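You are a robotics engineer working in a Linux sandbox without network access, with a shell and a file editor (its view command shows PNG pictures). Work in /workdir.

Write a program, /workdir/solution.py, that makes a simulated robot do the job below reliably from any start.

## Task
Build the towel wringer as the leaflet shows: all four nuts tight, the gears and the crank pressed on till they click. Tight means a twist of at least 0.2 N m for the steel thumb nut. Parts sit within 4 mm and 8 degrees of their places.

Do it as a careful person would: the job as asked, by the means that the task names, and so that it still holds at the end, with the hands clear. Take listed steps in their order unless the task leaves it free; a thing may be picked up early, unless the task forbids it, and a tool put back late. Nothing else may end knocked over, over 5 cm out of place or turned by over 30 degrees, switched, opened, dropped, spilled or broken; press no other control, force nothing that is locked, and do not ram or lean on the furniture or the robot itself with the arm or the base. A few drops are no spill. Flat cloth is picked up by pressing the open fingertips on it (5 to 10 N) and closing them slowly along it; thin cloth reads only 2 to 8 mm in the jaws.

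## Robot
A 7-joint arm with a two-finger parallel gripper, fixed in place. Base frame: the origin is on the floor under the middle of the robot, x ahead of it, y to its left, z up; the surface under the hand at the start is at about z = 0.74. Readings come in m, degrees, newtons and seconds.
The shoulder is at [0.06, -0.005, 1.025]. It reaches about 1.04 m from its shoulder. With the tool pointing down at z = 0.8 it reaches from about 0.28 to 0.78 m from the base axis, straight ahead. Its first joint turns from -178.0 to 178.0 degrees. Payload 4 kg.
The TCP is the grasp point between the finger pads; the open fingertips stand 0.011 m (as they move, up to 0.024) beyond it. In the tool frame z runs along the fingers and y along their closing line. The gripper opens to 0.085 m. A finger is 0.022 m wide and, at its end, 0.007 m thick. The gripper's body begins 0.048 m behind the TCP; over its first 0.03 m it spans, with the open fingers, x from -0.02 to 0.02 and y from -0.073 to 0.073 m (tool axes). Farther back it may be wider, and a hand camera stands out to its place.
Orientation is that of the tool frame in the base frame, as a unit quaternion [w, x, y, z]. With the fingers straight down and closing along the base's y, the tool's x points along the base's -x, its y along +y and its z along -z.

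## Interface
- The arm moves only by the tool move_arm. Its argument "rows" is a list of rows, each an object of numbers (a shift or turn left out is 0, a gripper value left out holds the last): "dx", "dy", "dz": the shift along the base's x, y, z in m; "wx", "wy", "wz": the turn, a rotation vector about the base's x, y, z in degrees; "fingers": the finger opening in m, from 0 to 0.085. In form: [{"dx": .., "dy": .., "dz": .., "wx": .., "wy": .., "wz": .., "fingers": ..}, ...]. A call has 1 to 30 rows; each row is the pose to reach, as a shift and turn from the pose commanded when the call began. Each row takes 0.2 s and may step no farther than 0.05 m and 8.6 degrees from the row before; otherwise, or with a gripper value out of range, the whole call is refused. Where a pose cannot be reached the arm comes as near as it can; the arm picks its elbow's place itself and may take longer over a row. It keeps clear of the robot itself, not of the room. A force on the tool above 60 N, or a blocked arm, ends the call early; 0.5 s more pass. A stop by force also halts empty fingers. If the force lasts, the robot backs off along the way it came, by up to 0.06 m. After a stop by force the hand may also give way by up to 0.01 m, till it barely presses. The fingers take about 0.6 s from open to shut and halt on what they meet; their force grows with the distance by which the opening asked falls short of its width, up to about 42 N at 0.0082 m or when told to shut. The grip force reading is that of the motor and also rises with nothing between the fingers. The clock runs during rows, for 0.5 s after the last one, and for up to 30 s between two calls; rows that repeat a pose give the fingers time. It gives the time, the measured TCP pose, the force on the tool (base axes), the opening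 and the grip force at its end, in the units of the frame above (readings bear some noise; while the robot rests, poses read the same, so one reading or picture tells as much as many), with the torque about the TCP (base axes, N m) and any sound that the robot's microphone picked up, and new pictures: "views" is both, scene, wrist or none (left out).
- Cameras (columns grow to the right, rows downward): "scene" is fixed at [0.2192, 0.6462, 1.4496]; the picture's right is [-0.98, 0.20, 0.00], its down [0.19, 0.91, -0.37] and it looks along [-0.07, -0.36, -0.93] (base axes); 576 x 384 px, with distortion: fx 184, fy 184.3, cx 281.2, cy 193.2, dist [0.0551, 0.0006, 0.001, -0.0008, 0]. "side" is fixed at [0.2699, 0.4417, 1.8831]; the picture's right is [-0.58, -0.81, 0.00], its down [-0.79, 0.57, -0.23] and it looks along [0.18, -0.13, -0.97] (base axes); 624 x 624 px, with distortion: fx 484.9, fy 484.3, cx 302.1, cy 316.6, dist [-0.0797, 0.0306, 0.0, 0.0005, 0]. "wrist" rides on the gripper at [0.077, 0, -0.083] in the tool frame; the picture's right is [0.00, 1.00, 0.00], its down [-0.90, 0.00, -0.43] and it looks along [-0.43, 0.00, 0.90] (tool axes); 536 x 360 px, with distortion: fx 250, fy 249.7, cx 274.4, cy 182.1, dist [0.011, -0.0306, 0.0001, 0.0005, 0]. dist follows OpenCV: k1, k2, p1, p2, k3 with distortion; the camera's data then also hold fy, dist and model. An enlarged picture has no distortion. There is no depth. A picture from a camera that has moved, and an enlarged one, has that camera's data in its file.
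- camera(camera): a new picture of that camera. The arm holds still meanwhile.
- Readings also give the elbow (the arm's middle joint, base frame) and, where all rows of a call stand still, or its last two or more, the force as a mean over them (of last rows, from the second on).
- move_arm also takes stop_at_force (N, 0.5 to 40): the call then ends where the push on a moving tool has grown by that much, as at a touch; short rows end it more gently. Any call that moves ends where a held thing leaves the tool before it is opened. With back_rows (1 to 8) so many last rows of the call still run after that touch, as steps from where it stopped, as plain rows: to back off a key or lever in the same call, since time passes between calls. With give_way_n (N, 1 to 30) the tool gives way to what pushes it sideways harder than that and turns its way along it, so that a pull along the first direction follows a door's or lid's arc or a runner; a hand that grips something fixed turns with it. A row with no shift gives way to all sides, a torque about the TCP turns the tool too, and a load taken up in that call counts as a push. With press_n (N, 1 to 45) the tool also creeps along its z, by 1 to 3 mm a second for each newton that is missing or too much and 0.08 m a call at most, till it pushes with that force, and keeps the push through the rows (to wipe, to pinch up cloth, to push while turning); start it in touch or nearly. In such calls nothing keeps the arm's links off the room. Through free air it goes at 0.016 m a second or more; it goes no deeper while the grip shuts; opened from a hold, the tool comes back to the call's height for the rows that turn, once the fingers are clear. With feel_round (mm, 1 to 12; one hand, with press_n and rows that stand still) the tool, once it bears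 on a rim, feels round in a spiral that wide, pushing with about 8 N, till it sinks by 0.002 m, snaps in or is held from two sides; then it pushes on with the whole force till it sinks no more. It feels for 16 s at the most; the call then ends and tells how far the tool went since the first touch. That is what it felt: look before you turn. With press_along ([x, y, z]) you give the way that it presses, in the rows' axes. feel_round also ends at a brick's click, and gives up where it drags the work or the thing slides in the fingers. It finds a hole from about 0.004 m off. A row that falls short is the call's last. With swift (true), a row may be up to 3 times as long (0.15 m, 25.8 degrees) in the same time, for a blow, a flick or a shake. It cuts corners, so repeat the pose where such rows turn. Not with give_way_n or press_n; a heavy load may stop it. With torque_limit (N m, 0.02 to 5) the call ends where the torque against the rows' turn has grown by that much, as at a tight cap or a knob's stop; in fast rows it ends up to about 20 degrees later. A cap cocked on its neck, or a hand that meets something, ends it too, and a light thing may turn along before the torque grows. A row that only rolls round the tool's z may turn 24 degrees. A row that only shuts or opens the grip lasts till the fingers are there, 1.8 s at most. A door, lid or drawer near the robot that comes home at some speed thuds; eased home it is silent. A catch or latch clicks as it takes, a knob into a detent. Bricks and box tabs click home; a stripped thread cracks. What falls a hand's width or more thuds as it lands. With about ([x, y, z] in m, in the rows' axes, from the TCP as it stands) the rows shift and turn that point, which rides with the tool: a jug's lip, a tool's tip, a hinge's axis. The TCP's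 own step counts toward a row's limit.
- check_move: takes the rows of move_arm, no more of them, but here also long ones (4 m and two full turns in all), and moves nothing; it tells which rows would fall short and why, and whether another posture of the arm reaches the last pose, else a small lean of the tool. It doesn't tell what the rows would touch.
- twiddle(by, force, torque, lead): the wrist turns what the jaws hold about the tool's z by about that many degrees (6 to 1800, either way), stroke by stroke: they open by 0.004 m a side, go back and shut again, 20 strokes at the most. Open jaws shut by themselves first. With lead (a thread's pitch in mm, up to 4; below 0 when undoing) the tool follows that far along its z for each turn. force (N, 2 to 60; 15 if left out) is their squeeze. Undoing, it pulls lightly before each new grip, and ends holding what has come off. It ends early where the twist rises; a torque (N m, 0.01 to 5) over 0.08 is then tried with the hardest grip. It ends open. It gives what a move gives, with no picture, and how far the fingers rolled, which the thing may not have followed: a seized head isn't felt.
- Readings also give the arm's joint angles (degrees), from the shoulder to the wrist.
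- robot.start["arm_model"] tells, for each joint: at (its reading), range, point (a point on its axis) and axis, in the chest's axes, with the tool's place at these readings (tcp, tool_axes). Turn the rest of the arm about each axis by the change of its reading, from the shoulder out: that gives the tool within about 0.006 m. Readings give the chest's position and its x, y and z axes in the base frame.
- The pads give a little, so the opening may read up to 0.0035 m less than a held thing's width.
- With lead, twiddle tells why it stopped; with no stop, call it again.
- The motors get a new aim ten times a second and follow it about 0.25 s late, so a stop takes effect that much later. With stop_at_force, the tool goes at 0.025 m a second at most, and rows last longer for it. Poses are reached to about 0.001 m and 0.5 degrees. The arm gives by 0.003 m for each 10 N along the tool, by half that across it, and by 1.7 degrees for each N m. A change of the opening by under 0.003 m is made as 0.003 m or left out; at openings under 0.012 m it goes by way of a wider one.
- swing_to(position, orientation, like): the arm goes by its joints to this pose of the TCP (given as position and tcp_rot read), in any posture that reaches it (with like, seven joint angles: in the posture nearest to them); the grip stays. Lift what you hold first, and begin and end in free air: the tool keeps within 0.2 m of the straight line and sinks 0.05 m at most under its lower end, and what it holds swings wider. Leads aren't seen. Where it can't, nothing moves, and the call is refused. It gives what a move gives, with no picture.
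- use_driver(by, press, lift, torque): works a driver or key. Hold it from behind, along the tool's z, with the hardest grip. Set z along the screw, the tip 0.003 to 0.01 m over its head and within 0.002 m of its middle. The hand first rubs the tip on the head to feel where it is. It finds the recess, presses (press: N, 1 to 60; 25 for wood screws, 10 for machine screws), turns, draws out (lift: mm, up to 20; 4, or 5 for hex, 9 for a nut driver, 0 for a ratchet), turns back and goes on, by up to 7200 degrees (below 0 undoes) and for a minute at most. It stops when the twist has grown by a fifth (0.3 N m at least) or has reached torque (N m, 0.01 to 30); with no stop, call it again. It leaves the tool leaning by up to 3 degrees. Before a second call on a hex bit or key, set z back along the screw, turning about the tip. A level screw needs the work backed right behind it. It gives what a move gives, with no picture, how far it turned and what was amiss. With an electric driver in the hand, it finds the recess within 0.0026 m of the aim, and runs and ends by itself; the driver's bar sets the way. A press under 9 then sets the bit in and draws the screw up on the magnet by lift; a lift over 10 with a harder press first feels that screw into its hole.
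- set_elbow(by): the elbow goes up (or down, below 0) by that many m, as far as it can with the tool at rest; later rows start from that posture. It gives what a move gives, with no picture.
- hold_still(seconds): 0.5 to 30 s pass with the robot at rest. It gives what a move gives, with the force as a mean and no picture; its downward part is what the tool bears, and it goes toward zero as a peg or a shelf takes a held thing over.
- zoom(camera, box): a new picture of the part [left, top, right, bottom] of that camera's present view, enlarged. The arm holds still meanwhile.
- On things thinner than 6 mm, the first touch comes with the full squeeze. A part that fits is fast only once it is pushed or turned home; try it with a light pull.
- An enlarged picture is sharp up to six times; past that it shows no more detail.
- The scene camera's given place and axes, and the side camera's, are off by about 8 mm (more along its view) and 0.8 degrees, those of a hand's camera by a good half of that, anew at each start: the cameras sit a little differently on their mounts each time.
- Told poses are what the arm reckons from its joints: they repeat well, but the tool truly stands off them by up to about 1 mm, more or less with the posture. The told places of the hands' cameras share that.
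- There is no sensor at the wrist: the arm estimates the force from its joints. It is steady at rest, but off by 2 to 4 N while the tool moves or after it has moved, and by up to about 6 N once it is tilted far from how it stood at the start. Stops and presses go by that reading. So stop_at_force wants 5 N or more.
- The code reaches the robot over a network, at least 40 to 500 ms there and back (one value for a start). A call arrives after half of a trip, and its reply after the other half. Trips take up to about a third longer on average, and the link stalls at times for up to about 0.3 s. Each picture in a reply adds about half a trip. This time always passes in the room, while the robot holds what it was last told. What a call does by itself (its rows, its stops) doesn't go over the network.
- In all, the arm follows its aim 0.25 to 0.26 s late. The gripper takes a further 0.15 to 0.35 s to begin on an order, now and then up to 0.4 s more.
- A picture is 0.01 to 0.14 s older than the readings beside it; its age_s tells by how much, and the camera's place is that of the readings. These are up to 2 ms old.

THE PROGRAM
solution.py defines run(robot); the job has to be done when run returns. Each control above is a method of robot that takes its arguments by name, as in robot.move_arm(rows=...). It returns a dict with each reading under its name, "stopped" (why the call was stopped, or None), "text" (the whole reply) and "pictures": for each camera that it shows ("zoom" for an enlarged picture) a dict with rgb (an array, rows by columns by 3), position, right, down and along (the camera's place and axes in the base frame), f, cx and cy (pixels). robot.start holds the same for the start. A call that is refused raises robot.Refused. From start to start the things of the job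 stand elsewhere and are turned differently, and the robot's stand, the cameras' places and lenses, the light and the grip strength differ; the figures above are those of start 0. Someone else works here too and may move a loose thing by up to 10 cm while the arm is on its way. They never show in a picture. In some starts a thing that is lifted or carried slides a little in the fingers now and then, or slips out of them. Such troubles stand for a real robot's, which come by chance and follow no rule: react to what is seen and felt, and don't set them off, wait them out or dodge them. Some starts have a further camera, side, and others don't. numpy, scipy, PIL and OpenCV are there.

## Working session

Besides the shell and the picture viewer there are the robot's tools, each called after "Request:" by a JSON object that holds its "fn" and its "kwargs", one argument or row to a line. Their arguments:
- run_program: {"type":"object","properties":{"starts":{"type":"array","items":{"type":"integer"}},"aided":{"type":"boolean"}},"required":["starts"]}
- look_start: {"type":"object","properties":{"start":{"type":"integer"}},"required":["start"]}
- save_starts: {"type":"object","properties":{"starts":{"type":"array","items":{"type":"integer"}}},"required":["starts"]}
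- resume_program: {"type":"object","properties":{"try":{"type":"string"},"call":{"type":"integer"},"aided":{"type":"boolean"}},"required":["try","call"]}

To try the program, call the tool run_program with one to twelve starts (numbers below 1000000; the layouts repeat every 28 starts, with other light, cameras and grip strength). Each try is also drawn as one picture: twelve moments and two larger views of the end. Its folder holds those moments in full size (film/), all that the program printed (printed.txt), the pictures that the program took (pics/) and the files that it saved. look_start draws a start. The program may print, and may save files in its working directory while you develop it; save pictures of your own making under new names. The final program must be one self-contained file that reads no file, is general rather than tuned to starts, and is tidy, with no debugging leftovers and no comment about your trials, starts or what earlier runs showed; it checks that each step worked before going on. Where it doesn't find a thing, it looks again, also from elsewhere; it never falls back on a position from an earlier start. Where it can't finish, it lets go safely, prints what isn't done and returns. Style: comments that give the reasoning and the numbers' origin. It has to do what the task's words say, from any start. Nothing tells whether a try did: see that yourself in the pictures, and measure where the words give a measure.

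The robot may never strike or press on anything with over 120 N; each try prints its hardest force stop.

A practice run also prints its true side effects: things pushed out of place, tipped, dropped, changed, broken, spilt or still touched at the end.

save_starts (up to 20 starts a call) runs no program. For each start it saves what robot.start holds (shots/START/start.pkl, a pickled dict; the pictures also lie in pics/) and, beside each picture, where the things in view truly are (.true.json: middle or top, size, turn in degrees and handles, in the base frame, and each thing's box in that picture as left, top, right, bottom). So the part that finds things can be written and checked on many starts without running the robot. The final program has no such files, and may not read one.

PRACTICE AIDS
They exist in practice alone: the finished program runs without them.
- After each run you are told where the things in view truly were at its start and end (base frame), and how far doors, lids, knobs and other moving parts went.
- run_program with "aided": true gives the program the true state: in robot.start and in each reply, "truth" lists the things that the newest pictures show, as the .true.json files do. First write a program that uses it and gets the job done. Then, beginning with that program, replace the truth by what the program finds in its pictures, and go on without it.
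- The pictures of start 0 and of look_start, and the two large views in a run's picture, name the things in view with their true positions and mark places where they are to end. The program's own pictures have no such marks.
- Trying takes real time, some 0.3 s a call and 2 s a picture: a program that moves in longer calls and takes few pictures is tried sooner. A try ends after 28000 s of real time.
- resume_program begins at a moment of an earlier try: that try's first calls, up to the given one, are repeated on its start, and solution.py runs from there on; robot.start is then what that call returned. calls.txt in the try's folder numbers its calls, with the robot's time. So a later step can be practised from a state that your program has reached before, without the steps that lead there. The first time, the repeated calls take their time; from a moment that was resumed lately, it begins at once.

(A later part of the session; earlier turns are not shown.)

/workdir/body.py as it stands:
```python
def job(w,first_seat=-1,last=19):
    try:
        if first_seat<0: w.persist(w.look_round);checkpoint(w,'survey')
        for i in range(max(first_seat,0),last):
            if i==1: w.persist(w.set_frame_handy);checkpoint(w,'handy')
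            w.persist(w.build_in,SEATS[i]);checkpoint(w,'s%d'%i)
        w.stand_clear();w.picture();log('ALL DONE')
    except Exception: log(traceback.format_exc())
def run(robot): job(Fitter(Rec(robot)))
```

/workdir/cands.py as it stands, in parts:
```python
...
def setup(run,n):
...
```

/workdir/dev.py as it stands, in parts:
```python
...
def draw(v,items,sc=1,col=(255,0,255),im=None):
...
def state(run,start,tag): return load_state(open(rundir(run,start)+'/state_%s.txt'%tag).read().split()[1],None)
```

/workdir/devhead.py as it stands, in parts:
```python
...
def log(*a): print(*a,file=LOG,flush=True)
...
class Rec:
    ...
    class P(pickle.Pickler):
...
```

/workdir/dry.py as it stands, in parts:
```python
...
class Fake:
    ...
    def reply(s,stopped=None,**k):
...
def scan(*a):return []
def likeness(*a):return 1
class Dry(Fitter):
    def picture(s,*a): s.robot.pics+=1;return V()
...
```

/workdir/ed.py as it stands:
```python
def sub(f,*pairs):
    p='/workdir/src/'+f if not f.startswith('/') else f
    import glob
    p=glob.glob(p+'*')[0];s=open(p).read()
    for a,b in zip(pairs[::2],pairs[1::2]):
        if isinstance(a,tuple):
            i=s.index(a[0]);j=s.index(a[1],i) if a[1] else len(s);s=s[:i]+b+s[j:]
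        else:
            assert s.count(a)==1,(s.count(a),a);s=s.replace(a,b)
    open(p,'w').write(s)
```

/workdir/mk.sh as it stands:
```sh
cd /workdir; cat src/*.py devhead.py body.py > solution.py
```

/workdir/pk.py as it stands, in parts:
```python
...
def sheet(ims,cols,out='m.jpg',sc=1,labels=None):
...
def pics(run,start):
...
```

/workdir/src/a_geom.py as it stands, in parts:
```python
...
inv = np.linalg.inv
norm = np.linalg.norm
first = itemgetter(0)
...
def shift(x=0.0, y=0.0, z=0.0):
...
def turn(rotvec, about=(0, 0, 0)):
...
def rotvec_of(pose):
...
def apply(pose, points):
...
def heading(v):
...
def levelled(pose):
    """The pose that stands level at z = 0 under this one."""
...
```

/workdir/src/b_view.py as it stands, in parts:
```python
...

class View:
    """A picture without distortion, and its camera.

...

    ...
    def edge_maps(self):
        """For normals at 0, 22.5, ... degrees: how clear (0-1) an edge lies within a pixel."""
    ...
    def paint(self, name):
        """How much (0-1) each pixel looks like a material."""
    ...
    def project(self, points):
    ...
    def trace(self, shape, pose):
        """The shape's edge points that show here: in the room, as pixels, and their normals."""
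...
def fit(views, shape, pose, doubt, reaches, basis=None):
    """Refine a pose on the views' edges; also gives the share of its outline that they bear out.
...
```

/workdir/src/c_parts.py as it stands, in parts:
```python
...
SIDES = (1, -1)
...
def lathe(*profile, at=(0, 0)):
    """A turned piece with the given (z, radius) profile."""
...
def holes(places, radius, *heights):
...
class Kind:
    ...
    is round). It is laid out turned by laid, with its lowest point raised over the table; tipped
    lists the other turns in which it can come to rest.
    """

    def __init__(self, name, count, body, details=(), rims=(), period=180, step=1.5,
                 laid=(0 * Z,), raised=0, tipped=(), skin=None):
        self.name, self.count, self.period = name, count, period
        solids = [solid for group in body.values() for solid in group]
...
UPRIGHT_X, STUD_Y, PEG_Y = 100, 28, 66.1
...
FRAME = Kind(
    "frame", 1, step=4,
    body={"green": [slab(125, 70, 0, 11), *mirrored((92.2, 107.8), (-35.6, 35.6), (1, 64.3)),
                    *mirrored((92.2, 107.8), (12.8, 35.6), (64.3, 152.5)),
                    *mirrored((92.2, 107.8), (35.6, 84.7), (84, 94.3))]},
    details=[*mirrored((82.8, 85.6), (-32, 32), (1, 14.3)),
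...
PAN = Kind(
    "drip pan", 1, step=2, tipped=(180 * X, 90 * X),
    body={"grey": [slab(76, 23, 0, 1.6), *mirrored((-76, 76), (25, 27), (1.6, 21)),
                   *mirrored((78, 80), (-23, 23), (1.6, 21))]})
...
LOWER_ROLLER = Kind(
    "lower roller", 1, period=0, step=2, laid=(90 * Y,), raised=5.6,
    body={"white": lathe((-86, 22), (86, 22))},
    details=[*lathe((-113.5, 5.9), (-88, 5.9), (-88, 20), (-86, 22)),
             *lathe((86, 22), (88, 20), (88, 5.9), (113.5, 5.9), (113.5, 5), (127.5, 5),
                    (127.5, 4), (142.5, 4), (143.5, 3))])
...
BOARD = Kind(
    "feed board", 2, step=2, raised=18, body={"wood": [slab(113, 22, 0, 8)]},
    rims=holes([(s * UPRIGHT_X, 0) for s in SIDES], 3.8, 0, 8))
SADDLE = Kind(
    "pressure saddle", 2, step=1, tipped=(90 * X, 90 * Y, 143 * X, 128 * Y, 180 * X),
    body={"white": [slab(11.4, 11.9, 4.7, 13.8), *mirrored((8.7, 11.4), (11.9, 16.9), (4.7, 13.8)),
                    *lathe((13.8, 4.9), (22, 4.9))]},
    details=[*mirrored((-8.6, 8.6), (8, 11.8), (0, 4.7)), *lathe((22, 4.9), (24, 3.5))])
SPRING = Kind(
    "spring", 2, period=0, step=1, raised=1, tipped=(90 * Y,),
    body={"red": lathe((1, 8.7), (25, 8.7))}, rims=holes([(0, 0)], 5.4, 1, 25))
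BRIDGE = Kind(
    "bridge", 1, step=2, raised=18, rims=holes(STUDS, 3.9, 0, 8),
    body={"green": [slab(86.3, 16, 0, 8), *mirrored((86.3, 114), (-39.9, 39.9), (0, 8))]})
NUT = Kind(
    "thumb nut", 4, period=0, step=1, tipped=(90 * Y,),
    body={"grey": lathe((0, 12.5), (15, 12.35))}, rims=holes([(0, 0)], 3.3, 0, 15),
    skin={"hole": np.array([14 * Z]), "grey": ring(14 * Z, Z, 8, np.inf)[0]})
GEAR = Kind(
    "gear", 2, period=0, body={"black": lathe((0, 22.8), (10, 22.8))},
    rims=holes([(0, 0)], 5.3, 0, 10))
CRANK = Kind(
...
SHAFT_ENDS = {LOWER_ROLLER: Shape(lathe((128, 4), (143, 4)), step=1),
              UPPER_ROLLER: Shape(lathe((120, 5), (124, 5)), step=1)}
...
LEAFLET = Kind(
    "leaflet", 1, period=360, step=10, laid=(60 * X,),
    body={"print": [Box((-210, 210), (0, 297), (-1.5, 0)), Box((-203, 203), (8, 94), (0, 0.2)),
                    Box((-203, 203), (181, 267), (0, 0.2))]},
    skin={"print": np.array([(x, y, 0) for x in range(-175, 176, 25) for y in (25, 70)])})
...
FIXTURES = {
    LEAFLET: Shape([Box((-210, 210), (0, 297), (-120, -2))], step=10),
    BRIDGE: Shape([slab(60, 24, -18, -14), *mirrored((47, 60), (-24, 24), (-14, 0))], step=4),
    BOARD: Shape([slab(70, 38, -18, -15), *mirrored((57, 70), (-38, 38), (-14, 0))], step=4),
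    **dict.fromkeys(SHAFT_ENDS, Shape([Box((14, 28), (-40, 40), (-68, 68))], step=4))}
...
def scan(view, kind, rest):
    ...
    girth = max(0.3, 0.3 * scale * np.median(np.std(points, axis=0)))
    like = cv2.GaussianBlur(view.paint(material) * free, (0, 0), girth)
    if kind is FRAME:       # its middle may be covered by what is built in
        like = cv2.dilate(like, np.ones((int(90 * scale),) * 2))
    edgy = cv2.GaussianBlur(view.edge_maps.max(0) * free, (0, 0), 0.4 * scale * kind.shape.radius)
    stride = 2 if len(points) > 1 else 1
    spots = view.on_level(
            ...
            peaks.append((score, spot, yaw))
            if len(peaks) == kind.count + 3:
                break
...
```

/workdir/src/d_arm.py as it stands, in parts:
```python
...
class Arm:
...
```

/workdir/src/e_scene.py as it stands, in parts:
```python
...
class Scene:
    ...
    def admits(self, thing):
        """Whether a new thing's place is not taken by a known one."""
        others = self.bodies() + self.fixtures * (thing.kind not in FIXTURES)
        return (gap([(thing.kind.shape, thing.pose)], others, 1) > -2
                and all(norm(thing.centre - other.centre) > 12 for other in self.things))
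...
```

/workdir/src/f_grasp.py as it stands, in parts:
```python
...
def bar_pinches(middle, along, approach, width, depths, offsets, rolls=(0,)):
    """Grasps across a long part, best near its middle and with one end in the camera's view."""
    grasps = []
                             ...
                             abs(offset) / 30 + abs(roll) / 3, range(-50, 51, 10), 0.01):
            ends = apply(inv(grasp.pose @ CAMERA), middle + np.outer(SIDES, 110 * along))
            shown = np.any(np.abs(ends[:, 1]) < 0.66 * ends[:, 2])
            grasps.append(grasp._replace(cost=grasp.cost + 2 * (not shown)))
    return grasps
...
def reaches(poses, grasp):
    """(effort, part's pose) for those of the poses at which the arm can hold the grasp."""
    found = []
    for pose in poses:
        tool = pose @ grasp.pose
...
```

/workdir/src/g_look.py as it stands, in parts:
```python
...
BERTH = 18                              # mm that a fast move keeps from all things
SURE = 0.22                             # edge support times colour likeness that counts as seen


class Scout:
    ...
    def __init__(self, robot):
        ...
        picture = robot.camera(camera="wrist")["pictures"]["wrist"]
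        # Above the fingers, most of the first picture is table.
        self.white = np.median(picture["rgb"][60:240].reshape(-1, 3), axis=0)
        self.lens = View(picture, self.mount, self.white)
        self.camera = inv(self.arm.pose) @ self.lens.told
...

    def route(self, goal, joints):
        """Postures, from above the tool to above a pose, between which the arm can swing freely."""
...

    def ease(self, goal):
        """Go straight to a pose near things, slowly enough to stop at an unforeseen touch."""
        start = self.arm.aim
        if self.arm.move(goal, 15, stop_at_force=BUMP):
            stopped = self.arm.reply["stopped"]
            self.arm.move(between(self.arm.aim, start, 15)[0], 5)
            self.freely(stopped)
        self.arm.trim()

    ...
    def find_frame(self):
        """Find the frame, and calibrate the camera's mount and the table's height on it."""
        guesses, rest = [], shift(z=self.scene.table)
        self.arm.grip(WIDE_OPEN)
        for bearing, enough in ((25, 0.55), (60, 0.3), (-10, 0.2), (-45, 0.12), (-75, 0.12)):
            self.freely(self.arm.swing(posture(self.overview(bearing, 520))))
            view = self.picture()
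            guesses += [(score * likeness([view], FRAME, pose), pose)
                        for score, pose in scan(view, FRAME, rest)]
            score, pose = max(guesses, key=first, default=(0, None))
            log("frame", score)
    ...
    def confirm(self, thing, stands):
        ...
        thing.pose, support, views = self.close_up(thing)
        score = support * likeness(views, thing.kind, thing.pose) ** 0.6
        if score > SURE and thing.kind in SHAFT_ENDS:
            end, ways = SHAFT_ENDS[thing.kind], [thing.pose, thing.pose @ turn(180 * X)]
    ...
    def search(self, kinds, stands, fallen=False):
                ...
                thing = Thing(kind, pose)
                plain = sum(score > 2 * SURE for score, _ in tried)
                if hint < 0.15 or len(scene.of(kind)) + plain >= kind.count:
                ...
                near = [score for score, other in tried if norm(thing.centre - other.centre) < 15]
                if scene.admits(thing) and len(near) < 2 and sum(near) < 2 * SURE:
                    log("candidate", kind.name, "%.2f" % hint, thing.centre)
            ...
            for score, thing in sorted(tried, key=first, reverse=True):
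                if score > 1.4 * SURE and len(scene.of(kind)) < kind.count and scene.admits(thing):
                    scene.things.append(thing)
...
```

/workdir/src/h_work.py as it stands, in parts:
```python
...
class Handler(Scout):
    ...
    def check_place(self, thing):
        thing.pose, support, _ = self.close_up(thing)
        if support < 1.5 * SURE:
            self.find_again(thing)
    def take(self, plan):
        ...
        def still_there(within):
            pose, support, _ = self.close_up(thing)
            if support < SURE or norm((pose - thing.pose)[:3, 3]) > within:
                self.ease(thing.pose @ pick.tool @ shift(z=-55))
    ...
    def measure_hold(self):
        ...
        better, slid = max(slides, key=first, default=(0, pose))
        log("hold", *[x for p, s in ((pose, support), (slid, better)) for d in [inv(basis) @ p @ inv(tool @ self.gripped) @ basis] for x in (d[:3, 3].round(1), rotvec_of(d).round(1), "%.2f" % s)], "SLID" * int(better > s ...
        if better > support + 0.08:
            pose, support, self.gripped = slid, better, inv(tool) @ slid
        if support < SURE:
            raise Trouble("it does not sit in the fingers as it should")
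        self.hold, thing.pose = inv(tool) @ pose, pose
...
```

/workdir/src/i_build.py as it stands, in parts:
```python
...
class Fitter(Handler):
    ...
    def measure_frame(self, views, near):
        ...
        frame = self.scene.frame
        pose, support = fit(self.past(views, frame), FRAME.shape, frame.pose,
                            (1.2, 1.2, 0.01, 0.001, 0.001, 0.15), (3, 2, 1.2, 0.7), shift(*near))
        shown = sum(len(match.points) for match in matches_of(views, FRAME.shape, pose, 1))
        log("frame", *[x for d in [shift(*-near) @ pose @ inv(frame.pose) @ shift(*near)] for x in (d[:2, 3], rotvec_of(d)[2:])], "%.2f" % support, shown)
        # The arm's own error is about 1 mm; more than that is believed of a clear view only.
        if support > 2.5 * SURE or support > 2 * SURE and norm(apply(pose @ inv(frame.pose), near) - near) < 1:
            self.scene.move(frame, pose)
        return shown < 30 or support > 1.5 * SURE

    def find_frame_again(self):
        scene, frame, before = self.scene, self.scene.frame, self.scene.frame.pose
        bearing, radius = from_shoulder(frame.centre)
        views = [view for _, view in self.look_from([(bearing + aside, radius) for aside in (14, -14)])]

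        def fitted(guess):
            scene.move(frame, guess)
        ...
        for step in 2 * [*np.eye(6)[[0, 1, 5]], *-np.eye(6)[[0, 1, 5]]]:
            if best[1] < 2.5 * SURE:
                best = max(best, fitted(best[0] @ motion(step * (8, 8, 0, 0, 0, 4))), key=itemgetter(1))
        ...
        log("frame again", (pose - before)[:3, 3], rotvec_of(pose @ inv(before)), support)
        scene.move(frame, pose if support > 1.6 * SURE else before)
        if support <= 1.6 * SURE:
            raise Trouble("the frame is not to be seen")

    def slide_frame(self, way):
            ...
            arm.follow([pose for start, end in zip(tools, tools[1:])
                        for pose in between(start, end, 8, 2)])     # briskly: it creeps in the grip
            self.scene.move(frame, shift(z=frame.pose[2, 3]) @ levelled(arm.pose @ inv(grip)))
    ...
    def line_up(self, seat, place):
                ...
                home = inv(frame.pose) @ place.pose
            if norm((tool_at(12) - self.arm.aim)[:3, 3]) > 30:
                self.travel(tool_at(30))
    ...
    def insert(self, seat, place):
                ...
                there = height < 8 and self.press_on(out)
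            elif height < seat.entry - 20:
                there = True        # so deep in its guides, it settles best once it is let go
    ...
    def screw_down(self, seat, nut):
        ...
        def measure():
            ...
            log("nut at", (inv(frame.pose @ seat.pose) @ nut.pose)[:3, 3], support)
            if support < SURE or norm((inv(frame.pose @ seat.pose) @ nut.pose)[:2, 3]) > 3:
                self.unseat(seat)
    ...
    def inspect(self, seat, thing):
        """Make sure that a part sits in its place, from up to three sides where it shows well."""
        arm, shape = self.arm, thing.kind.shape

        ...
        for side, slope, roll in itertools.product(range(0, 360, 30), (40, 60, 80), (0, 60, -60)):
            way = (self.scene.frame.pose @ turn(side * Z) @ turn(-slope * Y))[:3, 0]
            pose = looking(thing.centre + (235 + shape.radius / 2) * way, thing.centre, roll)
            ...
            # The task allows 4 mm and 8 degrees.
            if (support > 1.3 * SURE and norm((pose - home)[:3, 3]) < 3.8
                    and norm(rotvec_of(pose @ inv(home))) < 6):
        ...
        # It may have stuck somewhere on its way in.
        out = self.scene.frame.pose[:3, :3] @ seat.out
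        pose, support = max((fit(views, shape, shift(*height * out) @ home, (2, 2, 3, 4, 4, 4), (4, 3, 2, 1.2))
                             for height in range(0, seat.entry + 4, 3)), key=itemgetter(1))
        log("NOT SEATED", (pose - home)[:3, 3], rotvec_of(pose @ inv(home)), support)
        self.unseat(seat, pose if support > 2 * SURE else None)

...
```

```bash
cd /workdir && cat > t.py <<'E'
from ed import sub
sub('b_','''class View:
''','''def table_colour(pictures):
    """The commonest colour above the fingers: the median of an ever closer choice of pixels."""
    pixels = np.vstack([picture["rgb"][:240:4, ::4].reshape(-1, 3) for picture in pictures]) + 1.0
    for _ in range(3):
        off = np.log(pixels / np.median(pixels, axis=0))
        off = norm(off - 0.8 * off.mean(axis=1, keepdims=True), axis=1)     # shade counts little
        pixels = pixels[off <= np.percentile(off, 70)]
    return np.median(pixels, axis=0)


class View:
''')
sub('c_','''lists the other turns in which it can come to rest.
''','''lists the other turns in which it can come to rest. sure is the edge support from which it
    counts as seen: chance edges give up to 0.35, a well modelled thing 0.5 and more.
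''',
'''tipped=(), skin=None):
        self.name, self.count, self.period = name, count, period''','''tipped=(), skin=None, sure=0.42):
        self.name, self.count, self.period, self.sure = name, count, period, sure''',
'''"drip pan", 1, step=2, tipped=(180 * X, 90 * X),''','''"drip pan", 1, step=2, tipped=(180 * X, 90 * X), sure=0.33,     # its edges are mere glints''',
'''"gear", 2, period=0, body={"black": lathe((0, 22.8), (10, 22.8))},
    rims=holes([(0, 0)], 5.3, 0, 10))''','''"gear", 2, period=0, sure=0.3,      # its teeth are not modelled
    body={"black": lathe((0, 22.8), (10, 22.8))}, rims=holes([(0, 0)], 5.3, 0, 10))''',
'kind.count + 3:','kind.count + 9:',
('''    found = []
    guesses = [guess for view''',None),'''    guesses = [(score, pose, index) for index, view in enumerate(views) for rest in rests
               for score, pose in scan(view, kind, rest)]
    if not guesses:
        return []
    scores, poses, sources = map(np.array, zip(*guesses))
    centres = (poses @ np.r_[kind.shape.centre, 1])[:, :3]
    near = norm(centres[:, None] - centres, axis=2) < 7 + kind.shape.radius / 15
    # What truly lies on the table turns up at the same spot in several views.
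    votes = sum(np.max(near * scores * (sources == index), axis=1) for index in set(sources))
    chosen = []
    for k in np.argsort(-scores * np.sqrt(votes)):
        if near[k, chosen].sum() < 3 and len(chosen) < 8 + 5 * kind.count:
            chosen.append(k)
    found = [fit(views, kind.shape, pose, ON_TABLE, (6, 4, 2)) for pose in poses[chosen]]
    return sorted(((support * likeness(views, kind, pose), pose) for pose, support in found),
                  key=first, reverse=True)
''')
sub('e_','''        others = self.bodies() + self.fixtures * (thing.kind not in FIXTURES)
''','''        if thing.kind is LEAFLET and (self.frame.centre - thing.centre) @ thing.pose[:3, 2] < 0:
            return False        # it faces the work
        others = self.bodies() + self.fixtures * (thing.kind not in FIXTURES)
''')
E
python t.py; cat > t.py <<'E'
exec(open('cands.py').read())
for run,n in [(31,33),(31,43),(31,30),(26,0),(27,6),(27,9),(27,12),(28,17),(28,21),(26,3),(26,4)]:
    w=state(run,n,'survey');P=pics(run,n);z=[i for i,p in enumerate(P) if p['name']=='zoom'][0]
    ov=[p for p in P[z:z+30] if p['name']=='camera']
    h=lambda c:np.log(c[::2]/c[1]).round(2)
    print(n,h(w.white),h(table_colour(P[1:2])),h(table_colour(P[1:z])),h(table_colour(ov)),table_colour(P[1:z]))
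E
python t.py; (K=leaf,sadd,nut,pan,gear python cands.py 31:33 31:43 > d1.txt & K=leaf,sadd,nut,pan,gear python cands.py 31:30 31:45 > d2.txt; wait; cat d1.txt d2.txt)
```

```text
33 [-0.01 -0.17] [ 0.02 -0.16] [ 0.02 -0.17] [ 0.02 -0.16] [126. 124. 105.]
43 [ 0.06 -0.16] [ 0.05 -0.17] [ 0.06 -0.16] [ 0.05 -0.17] [148. 140. 119.]
30 [ 0.07 -0.2 ] [ 0.08 -0.14] [ 0.08 -0.14] [ 0.08 -0.14] [150. 139. 121.]
0 [ 0.03 -0.13] [ 0.02 -0.12] [ 0.03 -0.12] [ 0.03 -0.12] [131. 127. 113.]
6 [ 0.03 -0.18] [ 0.06 -0.16] [ 0.05 -0.16] [ 0.06 -0.16] [153. 145. 124.]
9 [-0.05 -0.22] [ 0.02 -0.17] [ 0.03 -0.16] [ 0.03 -0.17] [162. 158. 135.]
12 [ 0.1  -0.24] [ 0.08 -0.15] [ 0.08 -0.16] [ 0.08 -0.15] [165. 153. 131.]
17 [ 0.38 -0.34] [ 0.34 -0.28] [ 0.37 -0.32] [ 0.37 -0.3 ] [160. 111.  81.]
21 [ 0.07 -0.19] [ 0.06 -0.18] [ 0.07 -0.18] [ 0.07 -0.18] [157. 147. 123.]
3 [ 0.06 -0.14] [ 0.06 -0.11] [ 0.07 -0.13] [ 0.06 -0.13] [162. 151. 132.]
4 [ 0.   -0.11] [ 0.   -0.11] [ 0.   -0.12] [ 0.   -0.11] [121. 121. 107.]
31 33 leaf 0.42/0.23(5) gear 0.57/0.25(4) pan 0.54/0.22(2) sadd 0.00/0.31(7)!! nut 0.57/0.24(4)
31 43 leaf 0.38/0.42(8)! gear 0.50/0.16(1) pan 0.55/0.31(3) sadd 0.37/0.34(11) nut 0.53/0.25(3)
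31 30 leaf 0.41/0.25(7) gear 0.47/0.29(4) pan 0.41/0.28(10) sadd 0.32/0.38(6)! nut 0.36/0.27(6)
31 45 leaf 0.42/0.23(3) gear 0.55/0.22(4) pan 0.61/0.33(8) sadd 0.40/0.25(5) nut 0.49/0.23(2)
```

```bash
cd /workdir && sed -i "s/^    z=\[i for i,p in enumerate(P) if p\['name'\]=='zoom'\]\[0\]/&;w.white=table_colour(P[1:z])/" cands.py && cat > t.py <<'E'
exec(open('cands.py').read())
w,r,views=setup(31,33)
known=[t for t in r.scene.things if t.kind not in (SADDLE,NUT)]
t=min(r.scene.of(SADDLE),key=lambda t:norm(t.centre[:2]-(396,157)))
for v in views: v.blockers=[(t.kind.shape,t.pose) for t in known]
p,s=fit(views,SADDLE.shape,t.pose,ON_TABLE,(6,4,2));print(p[:3,3],s,likeness(views,SADDLE,p))
ims=[]
for v in views[1:3]:
    px=v.project(apply(p,SADDLE.shape.centre))
    crop=lambda a:cv2.resize(cv2.getRectSubPix(a,(60,60),tuple(px.round())),None,fx=6,fy=6,interpolation=0)
    g=lambda a:crop((a*255).astype('u1'))[...,None].repeat(3,2)
    ims+=[crop(draw(v,[(SADDLE.rough,p)])),g(v.edge_maps.max(0)),g(v.paint('white'))]
    pts,pix,nr=v.trace(SADDLE.rough,p);c,rw=pix.round().astype(int).T
    print(v.edge_maps[(np.round(heading(nr.T)/22.5)%8).astype(int),rw,c].mean(),[('%.2f'%s,q[:2,3].round().tolist()) for s,q in scan(v,SADDLE,shift(z=w.scene.table)@SADDLE.laid[0])])
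sheet(ims,3)
E
python t.py
```

```text
[393.98 158.32 739.9 ] 0.45953806113363965 0.7596483
0.56870574 [('0.47', [466.0, 167.0]), ('0.45', [435.0, 222.0]), ('0.42', [516.0, 3.0]), ('0.41', [436.0, 221.0]), ('0.41', [436.0, 224.0]), ('0.40', [513.0, -0.0]), ('0.39', [514.0, -0.0]), ('0.36', [391.0, 162.0]), ('0.33', [464.0, 168.0]), ('0.30', [391.0, 164.0]), ('0.30', [164.0, 563.0])]
0.533763 [('0.53', [466.0, 167.0]), ('0.37', [466.0, 165.0]), ('0.37', [140.0, 236.0]), ('0.35', [393.0, 156.0]), ('0.34', [437.0, 219.0]), ('0.34', [436.0, 220.0]), ('0.33', [225.0, 193.0]), ('0.32', [437.0, 218.0]), ('0.31', [123.0, 236.0]), ('0.30', [480.0, 293.0]), ('0.30', [166.0, 237.0])]
```

View /workdir/m.jpg

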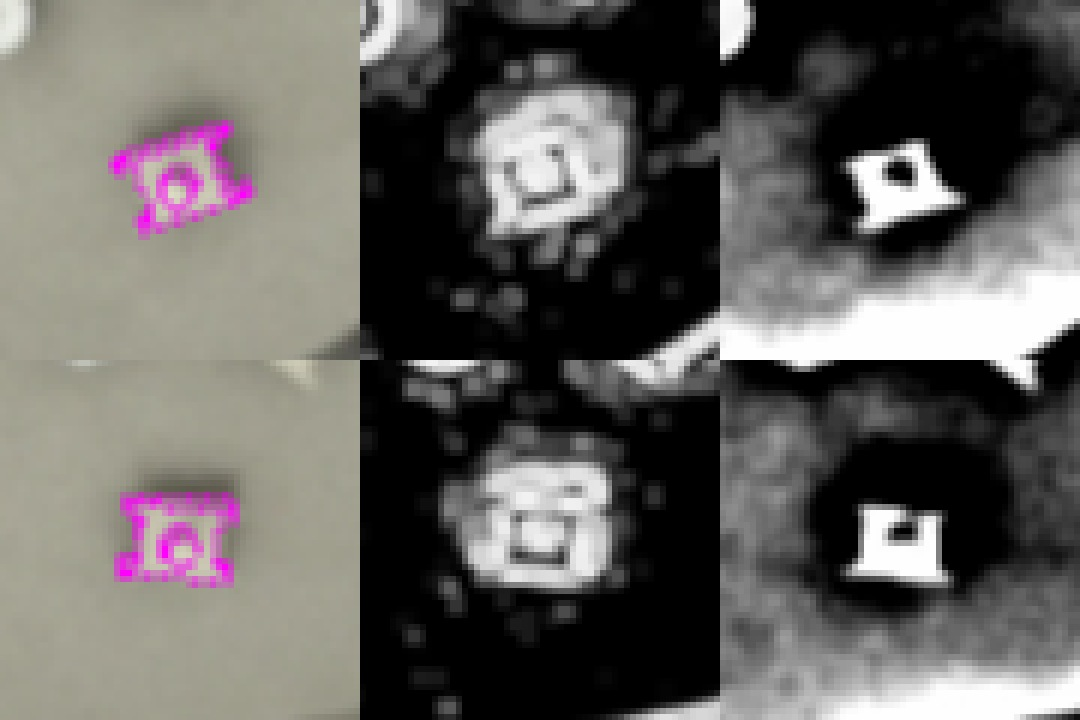

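```bash
cd /workdir && cat > t.py <<'E'
from ed import sub
sub('c_','''    like = cv2.GaussianBlur(view.paint(material) * free, (0, 0), girth)
    if kind is FRAME:       # its middle may be covered by what is built in
        like = cv2.dilate(like, np.ones((int(90 * scale),) * 2))
''','''    like = cv2.GaussianBlur(view.paint(material) * free, (0, 0), girth)
    # A thing's middle may be a bore or in shade, and the frame's covered by what is built in.
    like = cv2.morphologyEx(like, cv2.MORPH_DILATE if kind is FRAME else cv2.MORPH_CLOSE,
                            np.ones((1 + int((90 if kind is FRAME else 12) * scale),) * 2))
''')
sub('g_','''SURE = 0.22                             # edge support times colour likeness that counts as seen
''','''FAINT = 0.22                            # edge support under which a thing is surely not there
PLAIN = 0.55                            # edge support that leaves no doubt
''',
'''        # Above the fingers, most of the first picture is table.
        self.white = np.median(picture["rgb"][60:240].reshape(-1, 3), axis=0)
''','''        self.white = table_colour([picture["rgb"]])
''',
('''    def route(self''','''    def ease(self'''),'''    def detour(self, starts, ends):
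        """Postures from one of starts to one of ends, by way of a third that is ever farther off."""
        dice = np.random.default_rng(0)
        for width in np.linspace(0.3, 1.5, 300) if starts and ends else ():
            start, end = dice.choice(starts), dice.choice(ends)
            via = (start + end) / 2 + width * dice.normal(size=7) * (10, 15, 0, 20, 30, 25, 40)
            if allowed(via) and via[3] > STRAIGHTEST_ELBOW and self.sweeps_free(start, via, end):
                return start, via, end
        raise Trouble("there is no free way")

    def route(self, goal, joints):
        """Postures, from above the tool to above a pose, between which the arm can swing freely."""
        ups, overs = [], []
        for height in self.scene.table + np.arange(70, 440, 30):
            for options, end in ((ups, (self.arm.aim, self.arm.joints)), (overs, (goal, joints))):
                option = self.above(*end, height)
                options += [] if option is None else [option]
            if ups and overs and self.sweeps_free(ups[-1], overs[-1]):
                return ups[-1], overs[-1]
        if overs and not ups:
            # The arm is in a posture of its own choosing, and has to swing out of that.
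            for _ in range(8):
                if self.clearance(self.arm.aim, 70) < 70:
                    self.ease(shift(z=30) @ self.arm.aim)
            ups = [self.arm.joints]
        return self.detour(ups, overs)

    def travel(self, goal):
        """Go up, over and down to a pose, no higher than the things on the way ask for."""
        arm, joints = self.arm, best_posture(goal)
        if joints is None:
            raise Trouble("a pose is out of reach")
        if np.abs(joints - arm.joints).max() < 30:
            if self.passable(between(arm.aim, goal, 12), 60):
                return self.freely(arm.move(goal))
            if self.passable(between(arm.aim, goal, 12), 3):
                return self.ease(goal)
        up, *onward = self.route(goal, joints)
        log("route", len(onward), tool_pose(up)[2, 3] - self.scene.table)
        if norm((tool_pose(up) - arm.aim)[:3, 3]) > 2:
            self.freely(arm.move(tool_pose(up), 20))
        if not self.sweeps_free(arm.joints, onward[0], margin=BERTH - 6):
            # The elbow has wandered, and is set right first.
            free = self.sweeps_free(arm.joints, up, margin=BERTH - 10)
            onward[:0] = [up] if free else self.detour([arm.joints], [up])[1:]
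        for joints in onward:
            self.freely(arm.swing(joints))
        if norm((goal - arm.aim)[:3, 3]) > 2:
            self.ease(goal)

''',
'''        if self.arm.move(goal, 15, stop_at_force=BUMP):
            stopped = self.arm.reply["stopped"]
            self.arm.move(between(self.arm.aim, start, 15)[0], 5)
            self.freely(stopped)
''','''        stopped = self.arm.move(goal, 15, stop_at_force=BUMP)
        # The stop goes by the growth of the force, so a push could build up over short moves.
        if stopped or norm(self.arm.reply["wrist_force"]) > BUMP + 3:
            self.arm.move(between(self.arm.aim, start, 15)[0], 5)
            self.freely(stopped or "the hand bears on something")
''',
'''        guesses, rest = [], shift(z=self.scene.table)
''','''        guesses, pictures, rest = [], [], shift(z=self.scene.table)
''',
'''            view = self.picture()
            guesses +=''','''            view = self.picture()
            pictures.append(view.rgb)
            view.white = self.white = table_colour(pictures)
            guesses +=''',
'''        if support < SURE:
            raise Trouble("the frame does''','''        if support < FRAME.sure:
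            raise Trouble("the frame does''',
'''        score = support * likeness(views, thing.kind, thing.pose) ** 0.6
        if score > SURE and thing.kind in SHAFT_ENDS:''','''        score = support * min(1, likeness(views, thing.kind, thing.pose) / 0.3)
        if score > FAINT and thing.kind in SHAFT_ENDS:''',
'''score > 2 * SURE for score, _ in tried''','''score > kind.sure + 0.1 for score, _ in tried''',
'''len(near) < 2 and sum(near) < 2 * SURE''','''len(near) < 2 and sum(near) < kind.sure + 0.1''',
'''score > 1.4 * SURE and len''','''score > kind.sure and len''')
sub('b_','''picture["rgb"][:240:4, ::4].reshape(-1, 3) for picture in pictures''','''rgb[:240:4, ::4].reshape(-1, 3) for rgb in pictures''')
sub('c_','"frame", 1, step=4,','"frame", 1, step=4, sure=0.35,','"leaflet", 1, period=360, step=10,','"leaflet", 1, period=360, step=10, sure=0.3,')
sub('h_','support < 1.5 * SURE','support < 0.9 * thing.kind.sure',
'if support < SURE or norm((pose','if support < 0.75 * thing.kind.sure or norm((pose',
'''"SLID" * int(better > support + 0.08))
        if better > support + 0.08:''','''"SLID" * int(better > support + (0.2 if thing.kind is SPRING else 0.08)))
        # The spring's slanting coils mimic a tilt, so it takes stronger evidence.
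        if better > support + (0.2 if thing.kind is SPRING else 0.08):''',
'if support < SURE:','if support < FAINT:')
sub('f_','''best near its middle and with one end in the camera's view."""''','''best near its middle and with the nearer end well in view."""''',
'''np.outer(SIDES, 110 * along))
            shown = np.any(np.abs(ends[:, 1]) < 0.66 * ends[:, 2])
''','''np.outer(SIDES, 115 * along))
            shown = np.all(ends[:, 1] > -0.68 * ends[:, 2])
''')
sub('i_',('''        pose, support = fit(self.past(views, frame), FRAME.shape, frame.pose,''','''        shown = sum('''),'''        self.past(views, frame)

        def fitted(way):
            pose, support = fit(views, FRAME.shape, frame.pose @ shift(*way),
                                (1.2, 1.2, 0.4, 0.001, 0.001, 0.15), (3, 2, 1.2, 0.7), shift(*near))
            return shift(z=frame.pose[2, 3]) @ levelled(pose), support - 0.08 * any(way)

        pose, support = fitted(0 * X)
        if support < PLAIN - 0.05:
            pose, support = max(map(fitted, 3 * np.array([0 * X, X, -X, Y, -Y])), key=itemgetter(1))
''',
'support > 2.5 * SURE or support > 2 * SURE and','support > PLAIN - 0.03 or support > 0.44 and',
'shown < 30 or support > 1.5 * SURE','shown < 30 or support > FRAME.sure',
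('''        views = [view for _, view in self.look_from([(bearing + aside, radius)''','''        def fitted(guess)'''),'''        places = [(bearing + aside, radius) for aside in (14, -14)]
        views = [view for _, view in self.look_from(places)]

''',
'best[1] < 2.5 * SURE','best[1] < PLAIN',
'''        scene.move(frame, pose if support > 1.6 * SURE else before)
        if support <= 1.6 * SURE:
            raise Trouble("the frame is not to be seen")
''','''        scene.move(frame, pose if support > FRAME.sure else before)
        if support <= FRAME.sure:
            raise Trouble("the frame is not to be seen")
        views = [self.picture(apply(pose, (s * UPRIGHT_X, 0, 120)), 95)
                 for place in places[::-1] if self.look_from([place]) for s in SIDES]
        pose, support = fit(self.past(views, frame, self.held), FRAME.shape, pose,
                            (2, 2, 0.4, 0.001, 0.001, 1), (4, 3, 2, 1.2, 0.8))
        log("frame fine", (pose - frame.pose)[:3, 3], rotvec_of(pose @ inv(frame.pose)), support)
        scene.move(frame, shift(z=before[2, 3]) @ levelled(pose))
''',
'between(start, end, 8, 2)])     # briskly: it creeps in the grip','between(start, end, 2, 0.6)])       # faster, it slips from the grip',
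'''            if norm((tool_at(12) - self.arm.aim)[:3, 3]) > 30:''','''            change = inv(self.arm.aim) @ tool_at(12)
            if norm(change[:3, 3]) > 30 or norm(rotvec_of(change)) > 10:''',
'height < seat.entry - 20:','height < seat.entry - 40:',
'if support < SURE or norm((inv','if support < 0.75 * NUT.sure or norm((inv',
'support > 1.3 * SURE and','support > thing.kind.sure and',
('''        pose, support = max((fit(views, shape, shift(*height * out) @ home''','''        log("NOT SEATED"'''),'''        # A long part may also hang by one end, with the other one down.
        guesses = [shift(*height * out) @ turn(side * np.degrees(height / 90) * frame.pose[:3, 1],
                                               thing.centre) @ home
                   for height in range(0, seat.entry + 4, 3)
                   for side in (0, *SIDES * (shape.radius > 100 and 0 < height < 20))]
        pose, support = max((fit(views, shape, guess, (2, 2, 3, 4, 4, 4), (4, 3, 2, 1.2))
                             for guess in guesses), key=itemgetter(1))
''',
'''        out = self.scene.frame.pose[:3, :3] @ seat.out
        # A long''','''        out = frame.pose[:3, :3] @ seat.out
        # A long''',
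'arm, shape = self.arm, thing.kind.shape','arm, frame, shape = self.arm, self.scene.frame, thing.kind.shape',
'way = (self.scene.frame.pose @ turn(side * Z)','way = (frame.pose @ turn(side * Z)',
'pose if support > 2 * SURE else None','pose if support > thing.kind.sure else None')
E
python t.py; grep -n SURE src/*.py; sed -i "s/table_colour(P\[1:z\])/table_colour([p['rgb'] for p in P[1:z]])/" cands.py; (K=sadd,nut,spr,blo python cands.py 31:33 31:43 > d1.txt & K=sadd,nut,spr,blo python cands.py 31:30 31:45 > d2.txt; wait; cat d1.txt d2.txt)
```

```text
31 33 bloc 0.53/0.21(5) spri 0.43/0.00(0) sadd 0.35/0.32(5) nut 0.58/0.24(4)
31 43 bloc 0.54/0.24(3) spri 0.43/0.00(0) sadd 0.37/0.34(9) nut 0.53/0.25(3)
31 30 bloc 0.38/0.24(4) spri 0.38/0.00(0) sadd 0.31/0.36(10)! nut 0.36/0.24(6)
31 45 bloc 0.54/0.20(8) spri 0.42/0.00(0) sadd 0.39/0.25(6) nut 0.48/0.23(1)
```

```bash
cd /workdir && cat dry.sh; cat > t.py <<'E'
exec(open('dev.py').read())
for k in (PAN,LOWER_ROLLER,BOARD,BRIDGE):
    print(k.name,[(round(g.cost,1),g.point.round().tolist(),g.pose[:3,2].round(2).tolist()) for g in sorted(GRASPS[k],key=lambda g:g.cost)[:6:2]])
E
python t.py; (python dry.py 2 24 12 > d1.txt & python dry.py 3 15 0 > d2.txt; wait; cat d1.txt d2.txt)
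```

```text
cd /workdir; export OMP_NUM_THREADS=1 OPENBLAS_NUM_THREADS=1
L=${*:-$(seq 0 27)}
echo $L | tr ' ' '\n' | xargs -P 2 -I{} sh -c 'python dry.py {} > dry/{}.out 2>&1'
for n in $L; do cat dry/$n.out; done
drip pan [(0.3, [0.0, 0.0, 11.0], [0.5, 0.0, -0.87]), (0.4, [0.0, 0.0, 11.0], [0.64, 0.0, -0.77]), (0.5, [0.0, 0.0, 11.0], [-0.77, 0.0, -0.64])]
lower roller [(0.3, [0.0, 0.0, 3.0], [0.87, 0.0, 0.5]), (0.4, [0.0, 0.0, 3.0], [0.77, 0.0, 0.64]), (0.5, [0.0, 0.0, 3.0], [0.64, 0.0, -0.77])]
feed board [(0.3, [0.0, 0.0, 4.0], [0.5, 0.0, -0.87]), (0.4, [0.0, 0.0, 4.0], [0.64, 0.0, -0.77]), (0.5, [0.0, 0.0, 4.0], [-0.77, 0.0, -0.64])]
bridge [(0.3, [0.0, 0.0, 4.0], [0.5, 0.0, -0.87]), (0.4, [0.0, 0.0, 4.0], [0.64, 0.0, -0.77]), (0.5, [0.0, 0.0, 4.0], [-0.77, 0.0, -0.64])]
#### start 2 calls 577 pics 167 cpu 51 stopovers 3 vias 0 True
  after s0 slide [-14.7  -17.24   0.  ] [ 0.  0. 10.] []
#### start 24 calls 554 pics 159 cpu 43 stopovers 1 vias 0 True
  after s0 slide [-58.07  29.12   0.  ] [  0.   0. -15.] []
#### start 12 calls 639 pics 181 cpu 80 stopovers 2 vias 0 True
  after s0 slide [ 32.26 -91.66   0.  ] [ 0.  0. 40.] ['spring', 'pressure saddle', 'thumb nut', 'thumb nut']
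#### start 3 calls 605 pics 173 cpu 49 stopovers 4 vias 0 True
  after s0 slide [-72.62  96.35   0.  ] [  0.   0. -20.] []
#### start 15 calls 520 pics 145 cpu 39 stopovers 0 vias 0 True
#### start 0 calls 534 pics 149 cpu 37 stopovers 1 vias 0 True
```

```bash
cd /workdir && sh mk.sh && python -c "compile(open('solution.py').read(),'s','exec')" && (nohup sh dry.sh > dry_all.txt 2>&1 &)
```

```text
(no output)
```

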